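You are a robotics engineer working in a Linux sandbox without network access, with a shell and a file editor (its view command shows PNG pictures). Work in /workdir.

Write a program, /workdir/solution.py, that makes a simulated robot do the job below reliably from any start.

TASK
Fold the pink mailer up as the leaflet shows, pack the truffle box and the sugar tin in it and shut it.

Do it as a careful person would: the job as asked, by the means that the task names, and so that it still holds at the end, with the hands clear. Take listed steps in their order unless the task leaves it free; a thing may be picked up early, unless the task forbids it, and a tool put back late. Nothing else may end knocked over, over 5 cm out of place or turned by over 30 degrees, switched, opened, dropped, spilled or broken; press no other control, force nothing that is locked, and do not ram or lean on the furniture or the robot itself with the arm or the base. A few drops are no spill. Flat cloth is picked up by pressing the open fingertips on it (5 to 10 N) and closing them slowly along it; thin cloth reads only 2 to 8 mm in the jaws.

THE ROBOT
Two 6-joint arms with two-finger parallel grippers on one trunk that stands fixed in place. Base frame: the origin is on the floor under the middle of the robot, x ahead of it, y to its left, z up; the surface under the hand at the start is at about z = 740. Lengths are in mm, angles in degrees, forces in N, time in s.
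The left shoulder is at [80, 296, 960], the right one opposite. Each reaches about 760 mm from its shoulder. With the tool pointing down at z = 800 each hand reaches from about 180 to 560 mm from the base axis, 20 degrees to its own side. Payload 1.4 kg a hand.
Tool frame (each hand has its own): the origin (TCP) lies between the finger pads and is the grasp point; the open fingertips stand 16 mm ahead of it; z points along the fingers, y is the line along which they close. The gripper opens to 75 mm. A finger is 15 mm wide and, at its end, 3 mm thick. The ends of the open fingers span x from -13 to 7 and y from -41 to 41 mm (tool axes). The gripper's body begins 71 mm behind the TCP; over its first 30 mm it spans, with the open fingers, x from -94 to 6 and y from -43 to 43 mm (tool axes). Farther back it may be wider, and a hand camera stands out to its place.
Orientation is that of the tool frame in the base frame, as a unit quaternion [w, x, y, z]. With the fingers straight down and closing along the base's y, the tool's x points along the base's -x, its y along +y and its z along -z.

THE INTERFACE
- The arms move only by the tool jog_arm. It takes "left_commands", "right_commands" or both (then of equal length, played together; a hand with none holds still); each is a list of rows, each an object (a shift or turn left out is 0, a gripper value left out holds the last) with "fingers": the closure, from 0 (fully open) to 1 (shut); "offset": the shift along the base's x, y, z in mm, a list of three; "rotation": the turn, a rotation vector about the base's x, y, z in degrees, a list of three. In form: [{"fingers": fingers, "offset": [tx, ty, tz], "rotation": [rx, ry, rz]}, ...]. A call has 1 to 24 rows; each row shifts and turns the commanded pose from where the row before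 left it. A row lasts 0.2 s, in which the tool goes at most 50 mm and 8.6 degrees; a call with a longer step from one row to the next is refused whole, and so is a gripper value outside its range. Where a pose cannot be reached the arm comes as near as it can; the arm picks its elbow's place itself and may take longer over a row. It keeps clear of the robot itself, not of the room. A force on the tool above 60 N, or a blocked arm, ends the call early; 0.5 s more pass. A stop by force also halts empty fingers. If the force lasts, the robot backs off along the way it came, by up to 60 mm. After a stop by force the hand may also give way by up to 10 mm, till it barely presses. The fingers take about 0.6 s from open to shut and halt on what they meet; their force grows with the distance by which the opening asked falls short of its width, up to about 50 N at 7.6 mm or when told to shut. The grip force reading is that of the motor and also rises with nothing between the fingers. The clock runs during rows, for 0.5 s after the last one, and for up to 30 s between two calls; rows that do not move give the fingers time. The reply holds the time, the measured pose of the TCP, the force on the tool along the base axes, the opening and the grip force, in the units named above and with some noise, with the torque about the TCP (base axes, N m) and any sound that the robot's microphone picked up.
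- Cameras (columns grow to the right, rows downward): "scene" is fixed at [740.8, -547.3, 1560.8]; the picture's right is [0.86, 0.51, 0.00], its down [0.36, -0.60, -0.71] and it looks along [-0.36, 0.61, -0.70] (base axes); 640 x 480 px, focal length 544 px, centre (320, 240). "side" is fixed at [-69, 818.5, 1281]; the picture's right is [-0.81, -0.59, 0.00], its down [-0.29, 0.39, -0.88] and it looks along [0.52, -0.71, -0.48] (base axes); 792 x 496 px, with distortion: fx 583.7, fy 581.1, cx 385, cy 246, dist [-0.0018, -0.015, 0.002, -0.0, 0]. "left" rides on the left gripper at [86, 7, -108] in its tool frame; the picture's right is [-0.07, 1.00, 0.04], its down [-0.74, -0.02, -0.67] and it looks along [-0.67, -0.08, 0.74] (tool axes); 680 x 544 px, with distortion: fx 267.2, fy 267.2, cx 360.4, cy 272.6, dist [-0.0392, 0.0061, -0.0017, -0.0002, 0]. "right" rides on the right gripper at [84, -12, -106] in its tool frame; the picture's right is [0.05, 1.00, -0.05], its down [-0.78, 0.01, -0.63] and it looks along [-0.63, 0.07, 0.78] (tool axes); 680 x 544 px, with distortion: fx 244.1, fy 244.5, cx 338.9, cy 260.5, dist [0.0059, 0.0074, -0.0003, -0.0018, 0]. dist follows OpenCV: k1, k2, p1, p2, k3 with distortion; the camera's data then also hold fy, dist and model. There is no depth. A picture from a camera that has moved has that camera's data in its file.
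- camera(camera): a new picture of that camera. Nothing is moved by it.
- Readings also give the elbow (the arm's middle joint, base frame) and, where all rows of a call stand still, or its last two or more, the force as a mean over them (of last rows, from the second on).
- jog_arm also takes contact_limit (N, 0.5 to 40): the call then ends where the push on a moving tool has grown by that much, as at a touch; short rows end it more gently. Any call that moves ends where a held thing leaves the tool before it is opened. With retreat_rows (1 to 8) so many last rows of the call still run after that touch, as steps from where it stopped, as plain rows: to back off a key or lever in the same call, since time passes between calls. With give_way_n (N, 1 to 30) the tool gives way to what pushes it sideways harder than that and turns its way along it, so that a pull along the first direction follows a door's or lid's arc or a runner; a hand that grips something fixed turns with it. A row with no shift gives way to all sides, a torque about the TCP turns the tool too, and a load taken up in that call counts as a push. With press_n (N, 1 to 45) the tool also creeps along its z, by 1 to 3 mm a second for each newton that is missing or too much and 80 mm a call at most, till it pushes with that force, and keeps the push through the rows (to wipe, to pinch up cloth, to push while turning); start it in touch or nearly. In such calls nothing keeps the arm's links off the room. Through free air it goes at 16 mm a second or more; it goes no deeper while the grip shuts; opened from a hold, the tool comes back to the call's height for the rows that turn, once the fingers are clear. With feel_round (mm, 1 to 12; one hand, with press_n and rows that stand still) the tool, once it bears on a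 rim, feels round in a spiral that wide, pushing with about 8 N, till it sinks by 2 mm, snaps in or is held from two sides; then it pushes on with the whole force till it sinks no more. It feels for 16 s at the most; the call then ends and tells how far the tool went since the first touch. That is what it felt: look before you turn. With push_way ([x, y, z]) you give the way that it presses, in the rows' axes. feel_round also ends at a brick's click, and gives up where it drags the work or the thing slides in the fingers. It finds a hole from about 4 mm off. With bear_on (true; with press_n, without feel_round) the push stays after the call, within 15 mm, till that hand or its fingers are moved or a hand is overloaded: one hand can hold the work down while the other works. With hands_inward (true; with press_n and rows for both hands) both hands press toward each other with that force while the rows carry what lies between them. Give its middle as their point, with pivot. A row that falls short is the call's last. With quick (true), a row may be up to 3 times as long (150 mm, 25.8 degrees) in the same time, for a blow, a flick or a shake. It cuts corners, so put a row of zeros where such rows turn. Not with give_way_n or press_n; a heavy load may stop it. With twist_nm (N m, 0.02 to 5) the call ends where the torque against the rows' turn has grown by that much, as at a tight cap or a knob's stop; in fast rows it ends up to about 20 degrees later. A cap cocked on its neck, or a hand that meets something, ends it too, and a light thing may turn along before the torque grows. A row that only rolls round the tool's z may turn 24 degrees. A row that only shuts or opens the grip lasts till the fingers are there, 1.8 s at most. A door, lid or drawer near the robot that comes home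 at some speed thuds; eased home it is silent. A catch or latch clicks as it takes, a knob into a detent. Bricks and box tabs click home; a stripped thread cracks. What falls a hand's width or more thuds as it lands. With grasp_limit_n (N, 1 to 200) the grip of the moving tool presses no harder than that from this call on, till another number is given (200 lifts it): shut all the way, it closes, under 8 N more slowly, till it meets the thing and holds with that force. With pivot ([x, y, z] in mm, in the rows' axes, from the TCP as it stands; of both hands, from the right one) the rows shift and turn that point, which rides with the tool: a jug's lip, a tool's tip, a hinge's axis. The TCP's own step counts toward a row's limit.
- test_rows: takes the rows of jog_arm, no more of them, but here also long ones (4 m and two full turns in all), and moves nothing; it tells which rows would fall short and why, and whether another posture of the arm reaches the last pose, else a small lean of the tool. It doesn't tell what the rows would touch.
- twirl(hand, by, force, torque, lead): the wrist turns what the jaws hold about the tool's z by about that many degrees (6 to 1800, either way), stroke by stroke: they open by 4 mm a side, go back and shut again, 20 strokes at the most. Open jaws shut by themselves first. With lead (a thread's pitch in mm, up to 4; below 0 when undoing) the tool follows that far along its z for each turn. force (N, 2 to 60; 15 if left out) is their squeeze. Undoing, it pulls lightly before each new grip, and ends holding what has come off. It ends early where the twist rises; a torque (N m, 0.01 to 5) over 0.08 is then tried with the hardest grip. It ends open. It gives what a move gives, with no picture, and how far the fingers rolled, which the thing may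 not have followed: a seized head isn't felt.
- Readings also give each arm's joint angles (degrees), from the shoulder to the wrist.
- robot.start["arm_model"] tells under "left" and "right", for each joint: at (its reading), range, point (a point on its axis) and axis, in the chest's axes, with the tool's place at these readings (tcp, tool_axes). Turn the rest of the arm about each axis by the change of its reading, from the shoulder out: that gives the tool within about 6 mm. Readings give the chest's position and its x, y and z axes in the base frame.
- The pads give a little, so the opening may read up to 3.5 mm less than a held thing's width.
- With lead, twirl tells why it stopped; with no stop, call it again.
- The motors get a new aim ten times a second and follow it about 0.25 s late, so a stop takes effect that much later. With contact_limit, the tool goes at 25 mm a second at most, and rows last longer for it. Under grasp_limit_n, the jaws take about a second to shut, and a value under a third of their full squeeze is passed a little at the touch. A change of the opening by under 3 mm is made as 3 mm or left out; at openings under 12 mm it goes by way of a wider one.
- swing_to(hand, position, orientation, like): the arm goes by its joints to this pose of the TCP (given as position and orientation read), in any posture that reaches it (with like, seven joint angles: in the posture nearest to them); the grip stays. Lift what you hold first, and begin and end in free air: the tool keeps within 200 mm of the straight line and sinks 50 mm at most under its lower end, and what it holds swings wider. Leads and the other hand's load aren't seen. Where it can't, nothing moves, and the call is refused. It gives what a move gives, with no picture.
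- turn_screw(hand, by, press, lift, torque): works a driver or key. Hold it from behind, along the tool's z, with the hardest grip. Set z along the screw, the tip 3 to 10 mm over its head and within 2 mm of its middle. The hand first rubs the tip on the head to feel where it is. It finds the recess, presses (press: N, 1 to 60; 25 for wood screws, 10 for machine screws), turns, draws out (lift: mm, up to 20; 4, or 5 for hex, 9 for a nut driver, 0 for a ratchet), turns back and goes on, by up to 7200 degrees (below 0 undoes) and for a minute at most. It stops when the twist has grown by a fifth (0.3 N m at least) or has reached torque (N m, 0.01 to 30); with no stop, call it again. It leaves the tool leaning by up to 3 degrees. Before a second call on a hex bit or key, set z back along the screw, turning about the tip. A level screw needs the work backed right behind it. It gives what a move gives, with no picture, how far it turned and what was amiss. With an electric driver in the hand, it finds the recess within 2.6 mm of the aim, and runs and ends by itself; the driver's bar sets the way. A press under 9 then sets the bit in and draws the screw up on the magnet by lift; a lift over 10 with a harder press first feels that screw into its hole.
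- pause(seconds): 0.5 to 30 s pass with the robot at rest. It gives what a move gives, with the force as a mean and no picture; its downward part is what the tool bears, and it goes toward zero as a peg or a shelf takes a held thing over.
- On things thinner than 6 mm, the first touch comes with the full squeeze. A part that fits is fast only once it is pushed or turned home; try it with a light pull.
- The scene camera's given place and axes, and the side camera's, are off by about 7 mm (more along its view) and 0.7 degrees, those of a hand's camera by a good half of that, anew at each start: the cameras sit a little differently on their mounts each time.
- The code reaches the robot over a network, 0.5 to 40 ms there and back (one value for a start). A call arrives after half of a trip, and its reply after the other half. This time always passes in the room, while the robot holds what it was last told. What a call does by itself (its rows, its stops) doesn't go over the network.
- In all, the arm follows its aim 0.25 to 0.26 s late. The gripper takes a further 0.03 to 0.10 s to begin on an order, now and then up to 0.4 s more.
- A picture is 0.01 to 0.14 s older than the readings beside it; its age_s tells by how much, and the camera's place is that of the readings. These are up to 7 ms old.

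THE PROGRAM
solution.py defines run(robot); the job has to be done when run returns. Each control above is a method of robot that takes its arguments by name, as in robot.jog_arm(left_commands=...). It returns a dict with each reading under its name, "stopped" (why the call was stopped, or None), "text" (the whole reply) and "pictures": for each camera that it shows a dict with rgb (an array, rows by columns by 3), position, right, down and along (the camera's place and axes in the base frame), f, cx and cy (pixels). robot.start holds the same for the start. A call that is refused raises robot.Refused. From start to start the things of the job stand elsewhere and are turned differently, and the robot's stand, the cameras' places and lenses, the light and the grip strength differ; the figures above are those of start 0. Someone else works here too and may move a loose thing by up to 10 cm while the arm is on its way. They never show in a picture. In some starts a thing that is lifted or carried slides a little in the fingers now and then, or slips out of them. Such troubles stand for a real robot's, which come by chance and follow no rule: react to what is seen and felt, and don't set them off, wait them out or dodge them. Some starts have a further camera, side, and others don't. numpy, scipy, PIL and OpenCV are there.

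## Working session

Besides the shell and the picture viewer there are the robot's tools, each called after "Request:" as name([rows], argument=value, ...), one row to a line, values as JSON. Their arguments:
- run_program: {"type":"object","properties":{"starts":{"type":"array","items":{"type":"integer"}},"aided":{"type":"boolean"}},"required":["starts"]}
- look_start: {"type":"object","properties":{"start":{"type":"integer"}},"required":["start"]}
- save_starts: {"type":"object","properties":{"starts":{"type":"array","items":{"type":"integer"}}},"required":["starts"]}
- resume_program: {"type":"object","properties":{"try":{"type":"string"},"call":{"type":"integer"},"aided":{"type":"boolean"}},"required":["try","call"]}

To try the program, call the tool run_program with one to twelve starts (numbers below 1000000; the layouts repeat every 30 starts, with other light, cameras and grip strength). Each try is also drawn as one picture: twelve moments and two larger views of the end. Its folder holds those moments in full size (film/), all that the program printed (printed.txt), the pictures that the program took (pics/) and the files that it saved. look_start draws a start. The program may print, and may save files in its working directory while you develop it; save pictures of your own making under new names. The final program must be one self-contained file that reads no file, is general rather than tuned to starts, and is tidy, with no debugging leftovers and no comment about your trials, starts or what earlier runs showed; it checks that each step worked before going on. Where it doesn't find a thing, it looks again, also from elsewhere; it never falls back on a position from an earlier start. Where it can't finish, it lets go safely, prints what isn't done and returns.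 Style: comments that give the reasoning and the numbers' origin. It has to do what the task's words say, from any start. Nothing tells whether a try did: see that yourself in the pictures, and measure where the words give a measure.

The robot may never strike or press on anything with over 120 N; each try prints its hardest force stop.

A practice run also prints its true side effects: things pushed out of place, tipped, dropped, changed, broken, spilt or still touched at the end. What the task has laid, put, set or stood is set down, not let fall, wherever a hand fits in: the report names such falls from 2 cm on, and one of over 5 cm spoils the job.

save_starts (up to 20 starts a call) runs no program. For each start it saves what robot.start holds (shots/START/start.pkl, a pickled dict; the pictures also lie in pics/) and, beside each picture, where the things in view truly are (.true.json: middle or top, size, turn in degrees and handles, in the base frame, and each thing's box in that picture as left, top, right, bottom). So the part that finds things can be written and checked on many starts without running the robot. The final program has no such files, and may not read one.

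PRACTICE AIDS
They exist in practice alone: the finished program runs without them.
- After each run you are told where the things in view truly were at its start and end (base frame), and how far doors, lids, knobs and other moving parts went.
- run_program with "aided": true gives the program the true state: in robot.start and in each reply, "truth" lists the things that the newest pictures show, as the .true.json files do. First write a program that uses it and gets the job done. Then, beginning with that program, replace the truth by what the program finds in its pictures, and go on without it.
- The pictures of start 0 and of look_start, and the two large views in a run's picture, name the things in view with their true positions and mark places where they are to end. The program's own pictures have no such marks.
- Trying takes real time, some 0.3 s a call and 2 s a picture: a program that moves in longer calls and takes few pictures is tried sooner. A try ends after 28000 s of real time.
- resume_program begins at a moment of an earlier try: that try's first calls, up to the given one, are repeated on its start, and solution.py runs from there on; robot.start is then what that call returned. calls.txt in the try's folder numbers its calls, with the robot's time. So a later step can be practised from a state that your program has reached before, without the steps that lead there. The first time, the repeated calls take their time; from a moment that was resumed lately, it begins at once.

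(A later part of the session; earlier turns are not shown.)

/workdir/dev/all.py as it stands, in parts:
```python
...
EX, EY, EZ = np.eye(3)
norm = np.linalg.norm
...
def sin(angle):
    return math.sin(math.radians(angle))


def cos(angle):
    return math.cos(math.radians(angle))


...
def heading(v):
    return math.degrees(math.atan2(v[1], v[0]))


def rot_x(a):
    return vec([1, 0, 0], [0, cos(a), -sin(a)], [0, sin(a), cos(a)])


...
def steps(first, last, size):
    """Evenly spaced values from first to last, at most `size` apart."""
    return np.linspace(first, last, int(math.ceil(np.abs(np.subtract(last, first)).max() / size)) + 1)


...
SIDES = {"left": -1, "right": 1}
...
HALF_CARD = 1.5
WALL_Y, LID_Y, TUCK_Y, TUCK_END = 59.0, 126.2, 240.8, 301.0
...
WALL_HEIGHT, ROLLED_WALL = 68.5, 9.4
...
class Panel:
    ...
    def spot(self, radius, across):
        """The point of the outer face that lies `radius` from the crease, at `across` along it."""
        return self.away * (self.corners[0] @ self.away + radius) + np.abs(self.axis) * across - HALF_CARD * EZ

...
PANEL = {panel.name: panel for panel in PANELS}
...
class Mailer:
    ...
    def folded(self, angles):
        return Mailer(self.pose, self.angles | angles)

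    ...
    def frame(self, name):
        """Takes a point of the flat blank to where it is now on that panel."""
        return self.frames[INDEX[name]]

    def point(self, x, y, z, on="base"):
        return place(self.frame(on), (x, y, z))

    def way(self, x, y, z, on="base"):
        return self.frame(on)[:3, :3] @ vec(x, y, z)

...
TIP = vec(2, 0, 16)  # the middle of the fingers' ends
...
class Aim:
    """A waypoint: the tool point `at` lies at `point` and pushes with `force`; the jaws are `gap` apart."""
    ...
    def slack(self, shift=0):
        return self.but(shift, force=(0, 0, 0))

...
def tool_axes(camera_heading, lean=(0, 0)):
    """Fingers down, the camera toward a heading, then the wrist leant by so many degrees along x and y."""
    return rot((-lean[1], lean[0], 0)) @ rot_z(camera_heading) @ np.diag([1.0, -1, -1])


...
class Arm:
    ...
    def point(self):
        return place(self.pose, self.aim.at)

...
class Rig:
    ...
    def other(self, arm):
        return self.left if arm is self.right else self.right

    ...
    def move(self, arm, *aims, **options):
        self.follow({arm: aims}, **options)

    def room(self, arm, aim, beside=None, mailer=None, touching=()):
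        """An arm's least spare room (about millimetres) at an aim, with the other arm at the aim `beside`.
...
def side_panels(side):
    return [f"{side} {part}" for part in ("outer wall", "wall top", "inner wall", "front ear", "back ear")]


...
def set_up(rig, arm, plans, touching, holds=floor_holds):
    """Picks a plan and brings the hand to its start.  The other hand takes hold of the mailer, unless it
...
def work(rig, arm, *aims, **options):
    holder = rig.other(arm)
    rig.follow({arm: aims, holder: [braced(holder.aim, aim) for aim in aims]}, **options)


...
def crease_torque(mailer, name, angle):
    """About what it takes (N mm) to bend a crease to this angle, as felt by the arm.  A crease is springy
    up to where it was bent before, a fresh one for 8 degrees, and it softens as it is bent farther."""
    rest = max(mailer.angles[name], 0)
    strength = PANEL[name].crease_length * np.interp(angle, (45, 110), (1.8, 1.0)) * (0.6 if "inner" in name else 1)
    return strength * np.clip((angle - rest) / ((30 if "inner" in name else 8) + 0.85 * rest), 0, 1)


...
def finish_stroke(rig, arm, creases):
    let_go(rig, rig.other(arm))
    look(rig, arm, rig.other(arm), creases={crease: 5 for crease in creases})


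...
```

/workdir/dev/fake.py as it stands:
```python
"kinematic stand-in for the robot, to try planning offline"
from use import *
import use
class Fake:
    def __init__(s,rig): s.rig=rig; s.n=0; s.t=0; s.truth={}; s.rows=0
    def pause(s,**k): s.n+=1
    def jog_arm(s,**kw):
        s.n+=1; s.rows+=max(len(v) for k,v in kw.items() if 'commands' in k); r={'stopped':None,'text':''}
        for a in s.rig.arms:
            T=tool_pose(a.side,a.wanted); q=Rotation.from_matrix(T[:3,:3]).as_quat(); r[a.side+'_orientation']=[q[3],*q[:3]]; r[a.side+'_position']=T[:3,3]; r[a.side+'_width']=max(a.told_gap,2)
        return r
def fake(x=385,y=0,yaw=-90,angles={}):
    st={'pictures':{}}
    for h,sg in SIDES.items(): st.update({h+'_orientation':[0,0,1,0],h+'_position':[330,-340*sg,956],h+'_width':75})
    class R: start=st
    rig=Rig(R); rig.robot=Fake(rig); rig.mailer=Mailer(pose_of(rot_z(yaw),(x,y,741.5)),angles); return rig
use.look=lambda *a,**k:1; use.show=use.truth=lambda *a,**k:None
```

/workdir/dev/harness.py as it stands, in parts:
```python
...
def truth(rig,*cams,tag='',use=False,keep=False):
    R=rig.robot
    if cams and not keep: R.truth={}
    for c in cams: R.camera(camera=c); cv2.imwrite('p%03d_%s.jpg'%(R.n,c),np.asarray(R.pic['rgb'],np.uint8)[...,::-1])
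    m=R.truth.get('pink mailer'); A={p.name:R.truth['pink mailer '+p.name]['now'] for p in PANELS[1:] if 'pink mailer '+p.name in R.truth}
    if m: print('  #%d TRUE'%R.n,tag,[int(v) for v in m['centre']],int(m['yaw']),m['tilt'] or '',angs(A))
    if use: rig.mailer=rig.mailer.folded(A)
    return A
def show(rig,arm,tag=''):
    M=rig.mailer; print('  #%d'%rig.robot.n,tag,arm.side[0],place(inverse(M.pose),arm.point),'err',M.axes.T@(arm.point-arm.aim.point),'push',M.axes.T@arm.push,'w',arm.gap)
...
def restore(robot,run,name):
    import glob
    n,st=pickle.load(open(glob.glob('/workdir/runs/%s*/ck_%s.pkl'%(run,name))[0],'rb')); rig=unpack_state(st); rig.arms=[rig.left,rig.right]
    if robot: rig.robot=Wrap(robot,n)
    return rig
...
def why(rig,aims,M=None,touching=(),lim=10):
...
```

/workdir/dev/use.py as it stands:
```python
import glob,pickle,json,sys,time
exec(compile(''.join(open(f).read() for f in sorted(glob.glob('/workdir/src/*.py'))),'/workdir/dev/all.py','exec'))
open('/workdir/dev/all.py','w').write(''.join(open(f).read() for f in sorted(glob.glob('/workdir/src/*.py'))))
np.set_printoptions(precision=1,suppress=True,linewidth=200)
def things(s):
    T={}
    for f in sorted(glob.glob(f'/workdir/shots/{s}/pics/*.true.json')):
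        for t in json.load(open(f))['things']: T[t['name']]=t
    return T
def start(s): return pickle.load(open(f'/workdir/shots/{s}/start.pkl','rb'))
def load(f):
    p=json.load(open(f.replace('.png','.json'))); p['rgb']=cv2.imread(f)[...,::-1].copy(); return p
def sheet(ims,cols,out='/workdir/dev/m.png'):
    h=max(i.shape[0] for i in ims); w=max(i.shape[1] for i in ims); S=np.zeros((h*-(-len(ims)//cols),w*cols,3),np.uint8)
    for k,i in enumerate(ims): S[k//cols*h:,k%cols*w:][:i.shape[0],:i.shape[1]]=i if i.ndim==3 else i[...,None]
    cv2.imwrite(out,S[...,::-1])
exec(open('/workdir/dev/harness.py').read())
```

Request:
resume_program(try="080_start21", call=295, aided=true)

```text
start 21: the program ran to its end; ended at 595 s after 17 calls; force stops 0; side effects: none; picture: runs/081_start21/film.png
truly, at the start (base frame, mm): pink mailer middle [382.0, 38.0, 747.0], turned -86.0 degrees; truffle box middle [544.0, 301.0, 755.0], turned 23.0 degrees; pink mailer inside top [386.0, 38.0, 748.0], turned -86.0 degrees; sugar tin middle [346.0, -356.0, 754.0], turned 160.0 degrees; pink mailer right front ear middle [300.0, -85.0, 747.0], turned to -0.0 degrees (shut 90.0, open 0.0); pink mailer right wall top middle [394.0, -126.0, 746.0], turned to 0.0 degrees (shut 90.0, open 0.0); pink mailer right outer wall middle [392.0, -89.0, 747.0], turned to -0.0 degrees (shut 90.0, open 0.0); pink mailer right inner wall middle [397.0, -162.0, 746.0], turned to 0.0 degrees (shut 90.0, open 0.0); copper post middle [259.0, 445.0, 776.0], turned 49.0 degrees; copper post middle [250.0, 502.0, 776.0], turned -23.0 degrees; copper post middle [292.0, 380.0, 776.0], turned -50.0 degrees; pink mailer front wall middle [290.0, 30.0, 747.0], turned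 to 0.0 degrees (shut 90.0, open 0.0); copper post middle [254.0, 605.0, 776.0], turned -49.0 degrees; pink mailer right back ear middle [482.0, -71.0, 747.0], turned to -0.0 degrees (shut 90.0, open 0.0); pink mailer back wall middle [474.0, 45.0, 747.0], turned to 0.0 degrees (shut 90.0, open 0.0); napkin holder middle [477.0, 493.0, 760.0], turned -79.0 degrees
truly, at the end (base frame, mm): pink mailer middle [387.0, 35.0, 746.0], turned -85.0 degrees; truffle box middle [544.0, 301.0, 755.0], turned 23.0 degrees; pink mailer inside top [391.0, 36.0, 748.0], turned -85.0 degrees; sugar tin middle [346.0, -356.0, 754.0], turned 160.0 degrees; copper post middle [292.0, 380.0, 776.0], turned -50.0 degrees; pink mailer left lid wing middle [439.0, 147.0, 871.0], turned to 0.2 degrees (shut 90.0, open 0.0); copper post middle [259.0, 445.0, 776.0], turned 49.0 degrees; pink mailer left wall top middle [379.0, 125.0, 813.0], turned to 93.5 degrees (shut 90.0, open 0.0); copper post middle [250.0, 502.0, 776.0], turned -23.0 degrees; pink mailer left outer wall middle [379.0, 128.0, 780.0], turned to 89.6 degrees (shut 90.0, open 0.0); pink mailer left inner wall middle [379.0, 121.0, 780.0], turned to 85.9 degrees (shut 90.0, open 0.0); pink mailer left back ear middle [412.0, 128.0, 779.0], turned to 89.5 degrees (shut 90.0, open 0.0); napkin holder middle [477.0, 493.0, 760.0], turned -79.0 degrees; pink mailer tuck flap middle [451.0, 41.0, 958.0], turned to -1.3 degrees (shut 90.0, open 0.0); pink mailer right lid wing middle [457.0, -66.0, 871.0], turned to 0.6 degrees (shut 90.0, open 0.0); pink mailer lid middle [448.0, 41.0, 871.0], turned to -0.2 degrees (shut 90.0, open 0.0)
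truly, parts that move: pink mailer right front ear turns from 90 (shut) to 0 (open) degrees: -0 at the start, -0 to 90 on the way, 89.5 at the end; pink mailer right wall top turns from 90 (shut) to 0 (open) degrees: 0 at the start, 0 to 94.9 on the way, 93.4 at the end; pink mailer right outer wall turns from 90 (shut) to 0 (open) degrees: -0 at the start, -0 to 90.5 on the way, 89.6 at the end; pink mailer right inner wall turns from 90 (shut) to 0 (open) degrees: 0 at the start, 0 to 124.9 on the way, 86 at the end; pink mailer front wall turns from 90 (shut) to 0 (open) degrees: 0 at the start, 0 to 88.9 on the way, 88.9 at the end; pink mailer right back ear turns from 90 (shut) to 0 (open) degrees: -0 at the start, -0 to 90 on the way, 89.5 at the end; pink mailer back wall turns from 90 (shut) to 0 (open) degrees: 0 at the start, 0 to 88.9 on the way, 88.9 at the end; pink mailer left back ear turns from 90 (shut) to 0 (open) degrees: 90.4 at the start, 89.5 to 90.4 on the way, 89.5 at the end
== latch_side_l
  #298 TRUE  [387, 35, 746] -85  fw=88.4 bw=87.0 low=90.5 lwt=56.3 liw=123.1
  #300 heard: click, click
  #300  l [-69.1 -40.5  60.2] err [ 0.2 -2.5 -8.3] push [  1.4   8.5 -37.6] w 14.6
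  #301 TRUE  [387, 35, 746] -85  fw=88.6 bw=88.6 low=89.7 lwt=94.8 liw=85.6
  #304 TRUE  [387, 35, 746] -85  fw=88.8 bw=88.8 low=89.6 lwt=93.5 liw=85.9
CK latch_side_l call 304 t 585
== let_go_r
  #306 TRUE  [387, 35, 746] -85  fw=88.8 bw=88.8 low=89.6 lwt=93.5 liw=85.9
CK let_go_r call 306 t 587
  #312 TRUE  [387, 35, 746] -85  tf=-1.3 low=89.6 lwt=93.5 liw=85.9
CK tray call 312 t 595
```

```bash
cd /workdir/dev
cat > ../src/k_lid.py <<'EOF'


# ------------------------------------------------------------------------------------------------
# The lid.
# ------------------------------------------------------------------------------------------------


def rim_holds(rig, arm, stages):
    """Both fingertips on a side wall's top, with the hand leaning out of the lid's way."""
    for lean, row in itertools.product((52, 47, 58), (-22, -30)):
        axes = rig.mailer.axes @ tool_axes(90 - 90 * arm.sign, (lean * arm.sign, 0))
        hold = Aim(rig.mailer.point(91 * arm.sign, row, WALL_HEIGHT), axes, 44, (7, 0, 16), -18 * EZ)
        yield hold.slack(rig.mailer.way(12 * arm.sign, 0, 20)), hold


def curl_stroke(mailer, name, across, along, slant, camera_side, turn, last):
    """Takes an upright flap by its faces and twists it round its crease by `turn`, which spares the lid's
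    own crease.  From there the outer fingertip pushes it on.  The fingers slant from the direction `along`."""
    panel = PANEL[name]
    z, x = along * cos(slant) - panel.away * sin(slant), camera_side * (panel.away * cos(slant) + along * sin(slant))
    hand = np.c_[x, np.cross(z, x), z]

    def stage(angle, gap, off=0, push=None):
        state = mailer.folded({name: angle})
        axes = mailer.folded({name: min(angle, turn)}).frame(name)[:3, :3] @ hand
        if push is None:
            return Aim(state.point(*panel.spot(42, across) + HALF_CARD * EZ, on=name) - off * axes[:, 2], axes, gap), state
        force = state.way(0, 0, push * crease_torque(mailer, name, angle) / 46, on=name)
        return Aim(state.point(*panel.spot(46, across), on=name), axes, gap, TIP - hand[2, 1] * gap / 2 * EY, force), state

    first, rest = min(mailer.angles[name], turn), max(0.58 * last, turn)
    return [stage(first, 36, 45), stage(first, 36), *(stage(angle, 0) for angle in steps(first, turn, 7)),
            *(stage(angle, 24, push=1) for angle in steps(turn, last, 7)),
            *(stage(angle, 24, push=0) for angle in steps(last, rest, 10)), stage(rest, 30), stage(rest, 30, 45)]


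def curl(rig, arm, name, plans, seconds):
    start, astride, *aims = set_up(rig, arm, plans, [name], rim_holds)
    pushing = [k for k, aim in enumerate(aims) if aim.force.any()]
    rig.move(arm, start, astride, speed=15)
    rig.move(arm, aims[0], rest=3)
    show(rig, arm); show(rig, rig.other(arm)); truth(rig, "left", "right")
    work(rig, arm, *aims[:pushing[0]])
    show(rig, arm); truth(rig, "left", "right")
    work(rig, arm, aims[pushing[0]], *aims[pushing[0]:pushing[-1] + 1], speed=12)
    rig.robot.pause(seconds=seconds)
    show(rig, arm); truth(rig, "left", "right")
    work(rig, arm, *aims[pushing[-1] + 1:])
    finish_stroke(rig, arm, [name, "lid"])


def crease_wing(rig, arm):
    name = f"{arm.side} lid wing"
    curl(rig, arm, name, (partial(curl_stroke, name=name, across=185, along=-EY, slant=slant, camera_side=1, turn=turn, last=156)
                          for slant in (56, 50, 62) for turn in (88, 78)), 6)


def crease_tuck(rig, arm):
    curl(rig, arm, "tuck flap", (partial(curl_stroke, name="tuck flap", across=across * arm.sign, along=-arm.sign * EX,
                                         slant=slant, camera_side=-1, turn=turn, last=122)
                                 for turn in (78, 70) for slant in (60, 70, 50) for across in (20, 0)), 5)


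def closing_stroke(mailer, side, across):
    """The jaws straddle the corner between lid and tuck flap.  The rear fingertip pulls the lid over; the front
    one holds the flap folded to 118 degrees, since under 105 its end would land on the front wall."""
    sign, first, loose = SIDES[side], mailer.angles["lid"], mailer.angles["tuck flap"]

    def stage(angle, off=(0, 0)):
        tuck = np.interp(angle, (20, 48, 70, 90), (loose, 118, 118, 90))
        state = mailer.folded({"lid": angle, "tuck flap": tuck})
        rear = state.point(across * sign, TUCK_Y - 28 + off[0], -HALF_CARD - off[1], on="lid")
        front = state.point(across * sign, TUCK_Y + 28, -HALF_CARD - np.interp(angle, (10, 20), (8, 0)), on="tuck flap")
        slant = np.interp(angle, (0, 48, 70), (0, 18, 40))
        axes = mailer.axes @ rot_x(slant) @ tool_axes(90 - 90 * sign)
        force = state.way(0, 0, crease_torque(mailer, "lid", angle) / (PANEL["lid"].length - 28), on="lid")
        return rear, front, axes, force, state

    return stage
EOF
cat > t.py <<'EOF'
from fake import *
A=restore(None,'081_start21','tray').mailer.angles
for x in (387,420):
  rig=fake(x,0,-90,A); R=rig.right; L=rig.left
  hold=next(rim_holds(rig,L,None))[1]
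  for sl in (50,56,62):
    st=curl_stroke(rig.mailer,'right lid wing',185,-EY,sl,1,88,156); print(x,'wing',sl,[int(rig.room(R,a,hold,s,['right lid wing'])) for a,s in st[::3]])
  rig.mailer=rig.mailer.folded({'right lid wing':92,'left lid wing':92})
  for sl in (40,50,60,70):
    st=curl_stroke(rig.mailer,'tuck flap',20,-EX,sl,-1,78,122); print(x,'tuck',sl,[int(rig.room(R,a,hold,s,['tuck flap'])) for a,s in st[::3]])
  print('hold',why(rig,{L:hold},None,side_panels('left'),20))
rig.mailer=rig.mailer.folded({'tuck flap':70})
st=closing_stroke(rig.mailer,'right',20)
for a in range(0,71,10):
    r,f,ax,F,s=st(a); d=rig.mailer.axes.T@(r-f); print(a,'gap %.0f'%norm(d),'slant %.0f'%heading(d[1:]))
EOF
python t.py
```

```text
387 wing 50 [65, 26, 26, 26, 26, 26, 30, 33, 23, 13, 31, 29, 34]
387 wing 56 [63, 28, 28, 28, 28, 28, 30, 34, 35, 25, 37, 30, 18]
387 wing 62 [51, 30, 30, 30, 30, 30, 32, 37, 43, 33, 39, 32, 0]
387 tuck 40 [49, 29, 29, 29, 25, 0, 0, 2, 1, 3, -19]
387 tuck 50 [25, 34, 34, 34, 16, -10, -9, -5, -4, -6, -32]
387 tuck 60 [-53, 41, 41, 41, 11, -14, -14, -10, -10, -12, -39]
387 tuck 70 [-64, 22, 45, 45, 12, -15, -14, -10, -10, -13, -41]
hold 12 l llw f(-62,-48)
420 wing 50 [56, 26, 26, 26, 26, 26, 30, 33, 23, 13, 31, 29, 65]
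420 wing 56 [57, 28, 28, 28, 28, 28, 30, 34, 35, 25, 37, 30, 46]
420 wing 62 [51, 30, 30, 30, 30, 30, 32, 37, 43, 33, 39, 32, 28]
420 tuck 40 [30, 29, 29, 29, 29, 28, 19, 12, 10, 22, 9]
420 tuck 50 [2, 34, 34, 34, 34, 18, 18, 20, 18, 21, -4]
420 tuck 60 [-60, 21, 41, 41, 40, 12, 13, 17, 17, 15, -12]
420 tuck 70 [-72, -54, 45, 45, 40, 12, 12, 17, 16, 14, -15]
hold 12 l llw f(-62,-48)
0 gap 53 slant -63
10 gap 53 slant -53
20 gap 48 slant -36
30 gap 43 slant -18
40 gap 37 slant 1
50 gap 31 slant 18
60 gap 31 slant 28
70 gap 31 slant 38
```

```bash
cd /workdir; wc -l src/*.py dev/*.py; cat src/a_geometry.py src/b_mailer.py
```

```text
   156 src/a_geometry.py
   129 src/b_mailer.py
   187 src/c_vision.py
    84 src/d_calibration.py
   302 src/e_motion.py
    93 src/g_survey.py
   126 src/h_strokes.py
   317 src/i_flaps.py
    79 src/k_lid.py
  1473 dev/all.py
    13 dev/cal1.py
     8 dev/cam.py
    31 dev/cfit.py
    20 dev/dry.py
     8 dev/e.py
    26 dev/e_cal.py
    28 dev/e_scoop.py
     9 dev/ed.py
    17 dev/fake.py
    13 dev/g.py
    14 dev/geo.py
    13 dev/gv.py
   123 dev/harness.py
    19 dev/hr.py
   225 dev/i_flaps_old.py
   300 dev/i_flaps_small_radius.py
    13 dev/k0.py
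   107 dev/lib0.py
    52 dev/lib1.py
     4 dev/lk.py
    13 dev/mont.py
     7 dev/p.py
    13 dev/rect.py
    15 dev/t.py
     9 dev/t1.py
    15 dev/tab.py
    20 dev/top.py
    17 dev/use.py
    37 dev/vis0.py
  4135 total
"""Fold the pink mailer, pack the truffle box and the sugar tin, and shut it."""
import itertools
import math
import re
from functools import partial

import cv2
import numpy as np
from scipy.ndimage import map_coordinates
from scipy.optimize import least_squares
from scipy.spatial.distance import cdist
from scipy.spatial.transform import Rotation

# ------------------------------------------------------------------------------------------------
# Geometry.  Millimetres, degrees and newtons throughout; a pose is a 4 x 4 matrix.
# ------------------------------------------------------------------------------------------------


class Trouble(Exception):
    """A step did not work out.  The text says what was seen or felt."""


def vec(*values):
    return np.array(values, float)


EX, EY, EZ = np.eye(3)
norm = np.linalg.norm


def unit(v):
    return np.asarray(v, float) / norm(v)


def sin(angle):
    return math.sin(math.radians(angle))


def cos(angle):
    return math.cos(math.radians(angle))


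def wrap(angle):
    return (angle + 180) % 360 - 180


def heading(v):
    return math.degrees(math.atan2(v[1], v[0]))


def rot_x(a):
    return vec([1, 0, 0], [0, cos(a), -sin(a)], [0, sin(a), cos(a)])


def rot_y(a):
    return vec([cos(a), 0, sin(a)], [0, 1, 0], [-sin(a), 0, cos(a)])


def rot_z(a):
    return vec([cos(a), -sin(a), 0], [sin(a), cos(a), 0], [0, 0, 1])


def rot(rotvec):
    return cv2.Rodrigues(np.radians(np.asarray(rotvec, float)))[0]


def rotvec_of(axes):
    return Rotation.from_matrix(axes).as_rotvec(degrees=True)


def pose_of(axes, origin):
    pose = np.eye(4)
    pose[:3, :3], pose[:3, 3] = axes, origin
    return pose


def inverse(pose):
    return pose_of(pose[:3, :3].T, -pose[:3, :3].T @ pose[:3, 3])


def place(pose, points):
    return np.asarray(points, float) @ pose[:3, :3].T + pose[:3, 3]


def motion(change, about):
    """The rigid motion that turns by change[3:] about a point and shifts by change[:3]."""
    turn = rot(change[3:])
    return pose_of(turn, about - turn @ about + change[:3])


def change_between(first, second):
    return np.r_[second[:3, 3] - first[:3, 3], rotvec_of(second[:3, :3] @ first[:3, :3].T)]


def steps(first, last, size):
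    """Evenly spaced values from first to last, at most `size` apart."""
    return np.linspace(first, last, int(math.ceil(np.abs(np.subtract(last, first)).max() / size)) + 1)


# ------------------------------------------------------------------------------------------------
# The arm's chain.  Link lengths and ranges are those of robot.start["arm_model"], written with one
# sign convention for both arms; the ranges are 2 degrees short of the stops.
# ------------------------------------------------------------------------------------------------

SIDES = {"left": -1, "right": 1}
JOINT_LOW = vec(-148, -88, 2, -88, -88, -118)
JOINT_HIGH = vec(148, 118, 175, 88, 88, 118)
UPPER_ARM, FOREARM, WRIST_LINK = 264.0, vec(245, 0, 60), 74.0
TCP_FROM_WRIST = vec(166.3, 0, -44)
TOOL_IN_FLANGE = vec([0, 0, 1], [0, 1, 0], [-1, 0, 0])


def arm_root(side):
    return vec(60, -300 * SIDES[side], 960)


def link_poses(side, q):
    """Poses of upper arm, forearm, wrist link, flange and tool."""
    axes = rot_z(q[0])
    upper = pose_of(axes @ rot_y(q[1]), arm_root(side) + 20 * axes[:, 0])
    fore = upper @ pose_of(rot_y(q[2] - 90), UPPER_ARM * EZ)
    wrist = fore @ pose_of(rot_y(q[3]), FOREARM)
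    flange = wrist @ pose_of(rot_z(q[4]) @ rot_x(q[5]), WRIST_LINK * EX)
    return upper, fore, wrist, flange, flange @ pose_of(TOOL_IN_FLANGE, TCP_FROM_WRIST)


def tool_pose(side, q):
    return link_poses(side, q)[-1]


def solve_joints(side, pose):
    """Joint angles for a tool pose, and the room left to the nearest limit (below 0: out of reach)."""
    flange = pose[:3, :3] @ TOOL_IN_FLANGE.T
    wrist = pose[:3, 3] - flange @ TCP_FROM_WRIST - arm_root(side)
    swing = heading(wrist)
    local = rot_z(-swing) @ flange
    pitch = math.atan2(-local[2, 0], local[0, 0])
    out = math.hypot(wrist[0], wrist[1]) - 20 - WRIST_LINK * math.cos(pitch)
    up = wrist[2] + WRIST_LINK * math.sin(pitch)
    fore, span = math.hypot(FOREARM[0], FOREARM[2]), math.hypot(out, up)
    bend = math.acos(max(-1, min(1, (span ** 2 - UPPER_ARM ** 2 - fore ** 2) / (2 * UPPER_ARM * fore))))
    shoulder = math.atan2(out, up) - math.atan2(fore * math.sin(bend), UPPER_ARM + fore * math.cos(bend))
    elbow = bend + math.atan2(FOREARM[2], FOREARM[0])
    q = np.degrees([math.radians(swing), shoulder, elbow, pitch - shoulder - elbow + math.pi / 2,
                    math.asin(max(-1, min(1, local[1, 0]))), math.atan2(-local[1, 2], local[1, 1])])
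    return q, min((q - JOINT_LOW).min(), (JOINT_HIGH - q).min(), (UPPER_ARM + fore - span) / 2)


def levers(side, q, at):
    """Torque on each joint (N m) for 1 N along each base axis at a point of the tool: 6 x 3."""
    upper, fore, wrist, flange, tool = link_poses(side, q)
    axes = vec(EZ, upper[:3, 1], upper[:3, 1], upper[:3, 1], wrist[:3, 2], flange[:3, 0])
    pivots = vec(arm_root(side), upper[:3, 3], fore[:3, 3], wrist[:3, 3], flange[:3, 3], flange[:3, 3])
    return np.cross(axes, place(tool, at) - pivots) / 1000


# ------------------------------------------------------------------------------------------------
# The mailer.  Its frame lies in the middle of the base panel, half way through the card: x to the
# right, y toward the lid.  The outline is measured from pictures of the flat blank.
# ------------------------------------------------------------------------------------------------

HALF_CARD = 1.5
WALL_Y, LID_Y, TUCK_Y, TUCK_END = 59.0, 126.2, 240.8, 301.0
EAR_X, EAR_END, WING_X, WING_END = 90.0, 146.0, 82.0, 141.0
WALL_HEIGHT, ROLLED_WALL = 68.5, 9.4
OUTER_X, TOP_X, INNER_X, INNER_END = 93.3, 160.2, 167.1, 233.0


class Panel:
    """A convex piece of the blank, in the flat blank's coordinates.  Its first side is its crease;
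    `sides` marks each side as a cut edge (c), a fold (f) or of no use to the cameras (-)."""

    def __init__(self, name, parent, corners, sides, mirror=(1, 1)):
        self.name, self.parent, self.sides = name, parent, sides
        self.corners = np.c_[vec(*corners) * mirror, np.zeros(len(corners))]
        along = np.roll(self.corners, -1, 0) - self.corners
        outward = np.cross(along, EZ) / norm(along, axis=1)[:, None]
        self.outward = outward * np.sign(outward[0] @ (self.corners[0] - self.corners.mean(0)))
        self.limits = (self.outward * self.corners).sum(1)
        self.axis, self.away = np.cross(EZ, self.outward[0]), -self.outward[0]
        self.length, self.crease_length = np.ptp(self.corners @ self.away), norm(along[0])

    def spot(self, radius, across):
        """The point of the outer face that lies `radius` from the crease, at `across` along it."""
        return self.away * (self.corners[0] @ self.away + radius) + np.abs(self.axis) * across - HALF_CARD * EZ

    def beyond(self, points):
        """How far points of the flat blank lie outside this panel's outline."""
        return (points @ self.outward.T - self.limits).max(-1)


def cut_panels():
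    def strip(half_width, near, far):
        return [(-half_width, near), (half_width, near), (half_width, far), (-half_width, far)]

    def side_strip(near, far, near_half, far_half):
        return [(near, -near_half), (near, near_half), (far, far_half), (far, -far_half)]

    ear = [(EAR_X, 124), (EAR_X, 61.5), (143, 61.5), (EAR_END, 66), (EAR_END, 108), (121, 122)]
    wing = [(WING_X, 234), (WING_X, 127), (100, 133), (115, 144), (130, 160.5), (WING_END, 177.5), (WING_END, 213)]
    tuck = [(-78, TUCK_Y), (78, TUCK_Y), (78, 281), (72, 295), (56, TUCK_END),
            (-56, TUCK_END), (-72, 295), (-78, 281)]
    panels = [Panel("base", None, strip(OUTER_X, -WALL_Y, WALL_Y), "ffff"),
              Panel("front wall", "base", strip(EAR_X, -WALL_Y, -125.5), "ffcf"),
              Panel("back wall", "base", strip(EAR_X, WALL_Y, LID_Y), "ffff"),
              Panel("lid", "back wall", strip(WING_X, LID_Y, TUCK_Y), "ffff"),
              Panel("tuck flap", "lid", tuck, "fc--c--c")]
    for side, sign in SIDES.items():
        panels += [
            Panel(f"{side} front ear", "front wall", ear, "fc-ccc", (sign, -1)),
            Panel(f"{side} back ear", "back wall", ear, "fc-ccc", (sign, 1)),
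            Panel(f"{side} outer wall", "base", side_strip(OUTER_X, TOP_X, 60.4, 60.4), "fcfc", (sign, 1)),
            Panel(f"{side} wall top", f"{side} outer wall", side_strip(TOP_X, INNER_X, 58, 56), "f-f-", (sign, 1)),
            Panel(f"{side} inner wall", f"{side} wall top", side_strip(INNER_X, INNER_END, 56, 53), "fccc", (sign, 1)),
            Panel(f"{side} lid wing", "lid", wing, "fcccccc", (sign, 1))]
    return panels


PANELS = cut_panels()
PANEL = {panel.name: panel for panel in PANELS}
INDEX = {panel.name: i for i, panel in enumerate(PANELS)}
# Each panel's own plane, and those through its sides (repeated up to eight).
PLANES = np.array([[(0, 0, 1, 0), *np.resize(np.c_[panel.outward, -panel.limits], (8, 4))] for panel in PANELS])


def hangs_on(name, crease):
    return name is not None and (name == crease or hangs_on(PANEL[name].parent, crease))


class Mailer:
    """Where the mailer is and how far each crease is folded."""

    def __init__(self, pose, angles=None):
        self.pose = pose
        self.angles = {panel.name: 0.0 for panel in PANELS[1:]} | (angles or {})
        self.frames = [pose]
        for panel in PANELS[1:]:
            fold = motion(np.r_[0, 0, 0, panel.axis * self.angles[panel.name]], panel.corners[0])
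            self.frames.append(self.frames[INDEX[panel.parent]] @ fold)
        self.planes = PLANES @ np.linalg.inv(self.frames)
        self.axes, self.middle = pose[:3, :3], pose[:3, 3]

    def folded(self, angles):
        return Mailer(self.pose, self.angles | angles)

    def moved(self, pose):
        return Mailer(pose, self.angles)

    def frame(self, name):
        """Takes a point of the flat blank to where it is now on that panel."""
        return self.frames[INDEX[name]]

    def point(self, x, y, z, on="base"):
        return place(self.frame(on), (x, y, z))

    def way(self, x, y, z, on="base"):
        return self.frame(on)[:3, :3] @ vec(x, y, z)

    def angle_to(self, name, point):
        """The angle at which a flap would reach this point."""
        panel = PANEL[name]
        offset = place(inverse(self.frame(panel.parent)), point) - panel.corners[0]
        return heading((offset @ panel.away, offset[2]))

    def lying(self):
        """The panels that lie flat on the table."""
        return [panel.name for panel, frame in zip(PANELS, self.frames) if frame[2, 2] > cos(3)]

    def first_hit(self, eye, rays):
        """For rays from one point: the panel that each meets first (-1: none) and at what multiple of it."""
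        nearest, which = np.full(len(rays), np.inf), np.full(len(rays), -1)
        for i, (panel, frame) in enumerate(zip(PANELS, self.frames)):
            start, way = (eye - frame[:3, 3]) @ frame[:3, :3], rays @ frame[:3, :3]
            reach = (math.copysign(HALF_CARD, start[2]) - start[2]) / (way[:, 2] + 1e-12)
            hit = (reach > 0) & (reach < nearest) & (panel.beyond(start + way * reach[:, None]) < 0.3)
            nearest[hit], which[hit] = reach[hit], i
        return which, nearest

    def distance(self, points, skip=()):
        """Distance from each point to the card, leaving out the named panels."""
        keep = [i for i, panel in enumerate(PANELS) if panel.name not in skip]
        offsets = self.planes[keep] @ np.c_[points, np.ones(len(points))].T
        return np.hypot(offsets[:, 1:].max(1, initial=0), offsets[:, 0]).min(0, initial=1e4) - HALF_CARD
```

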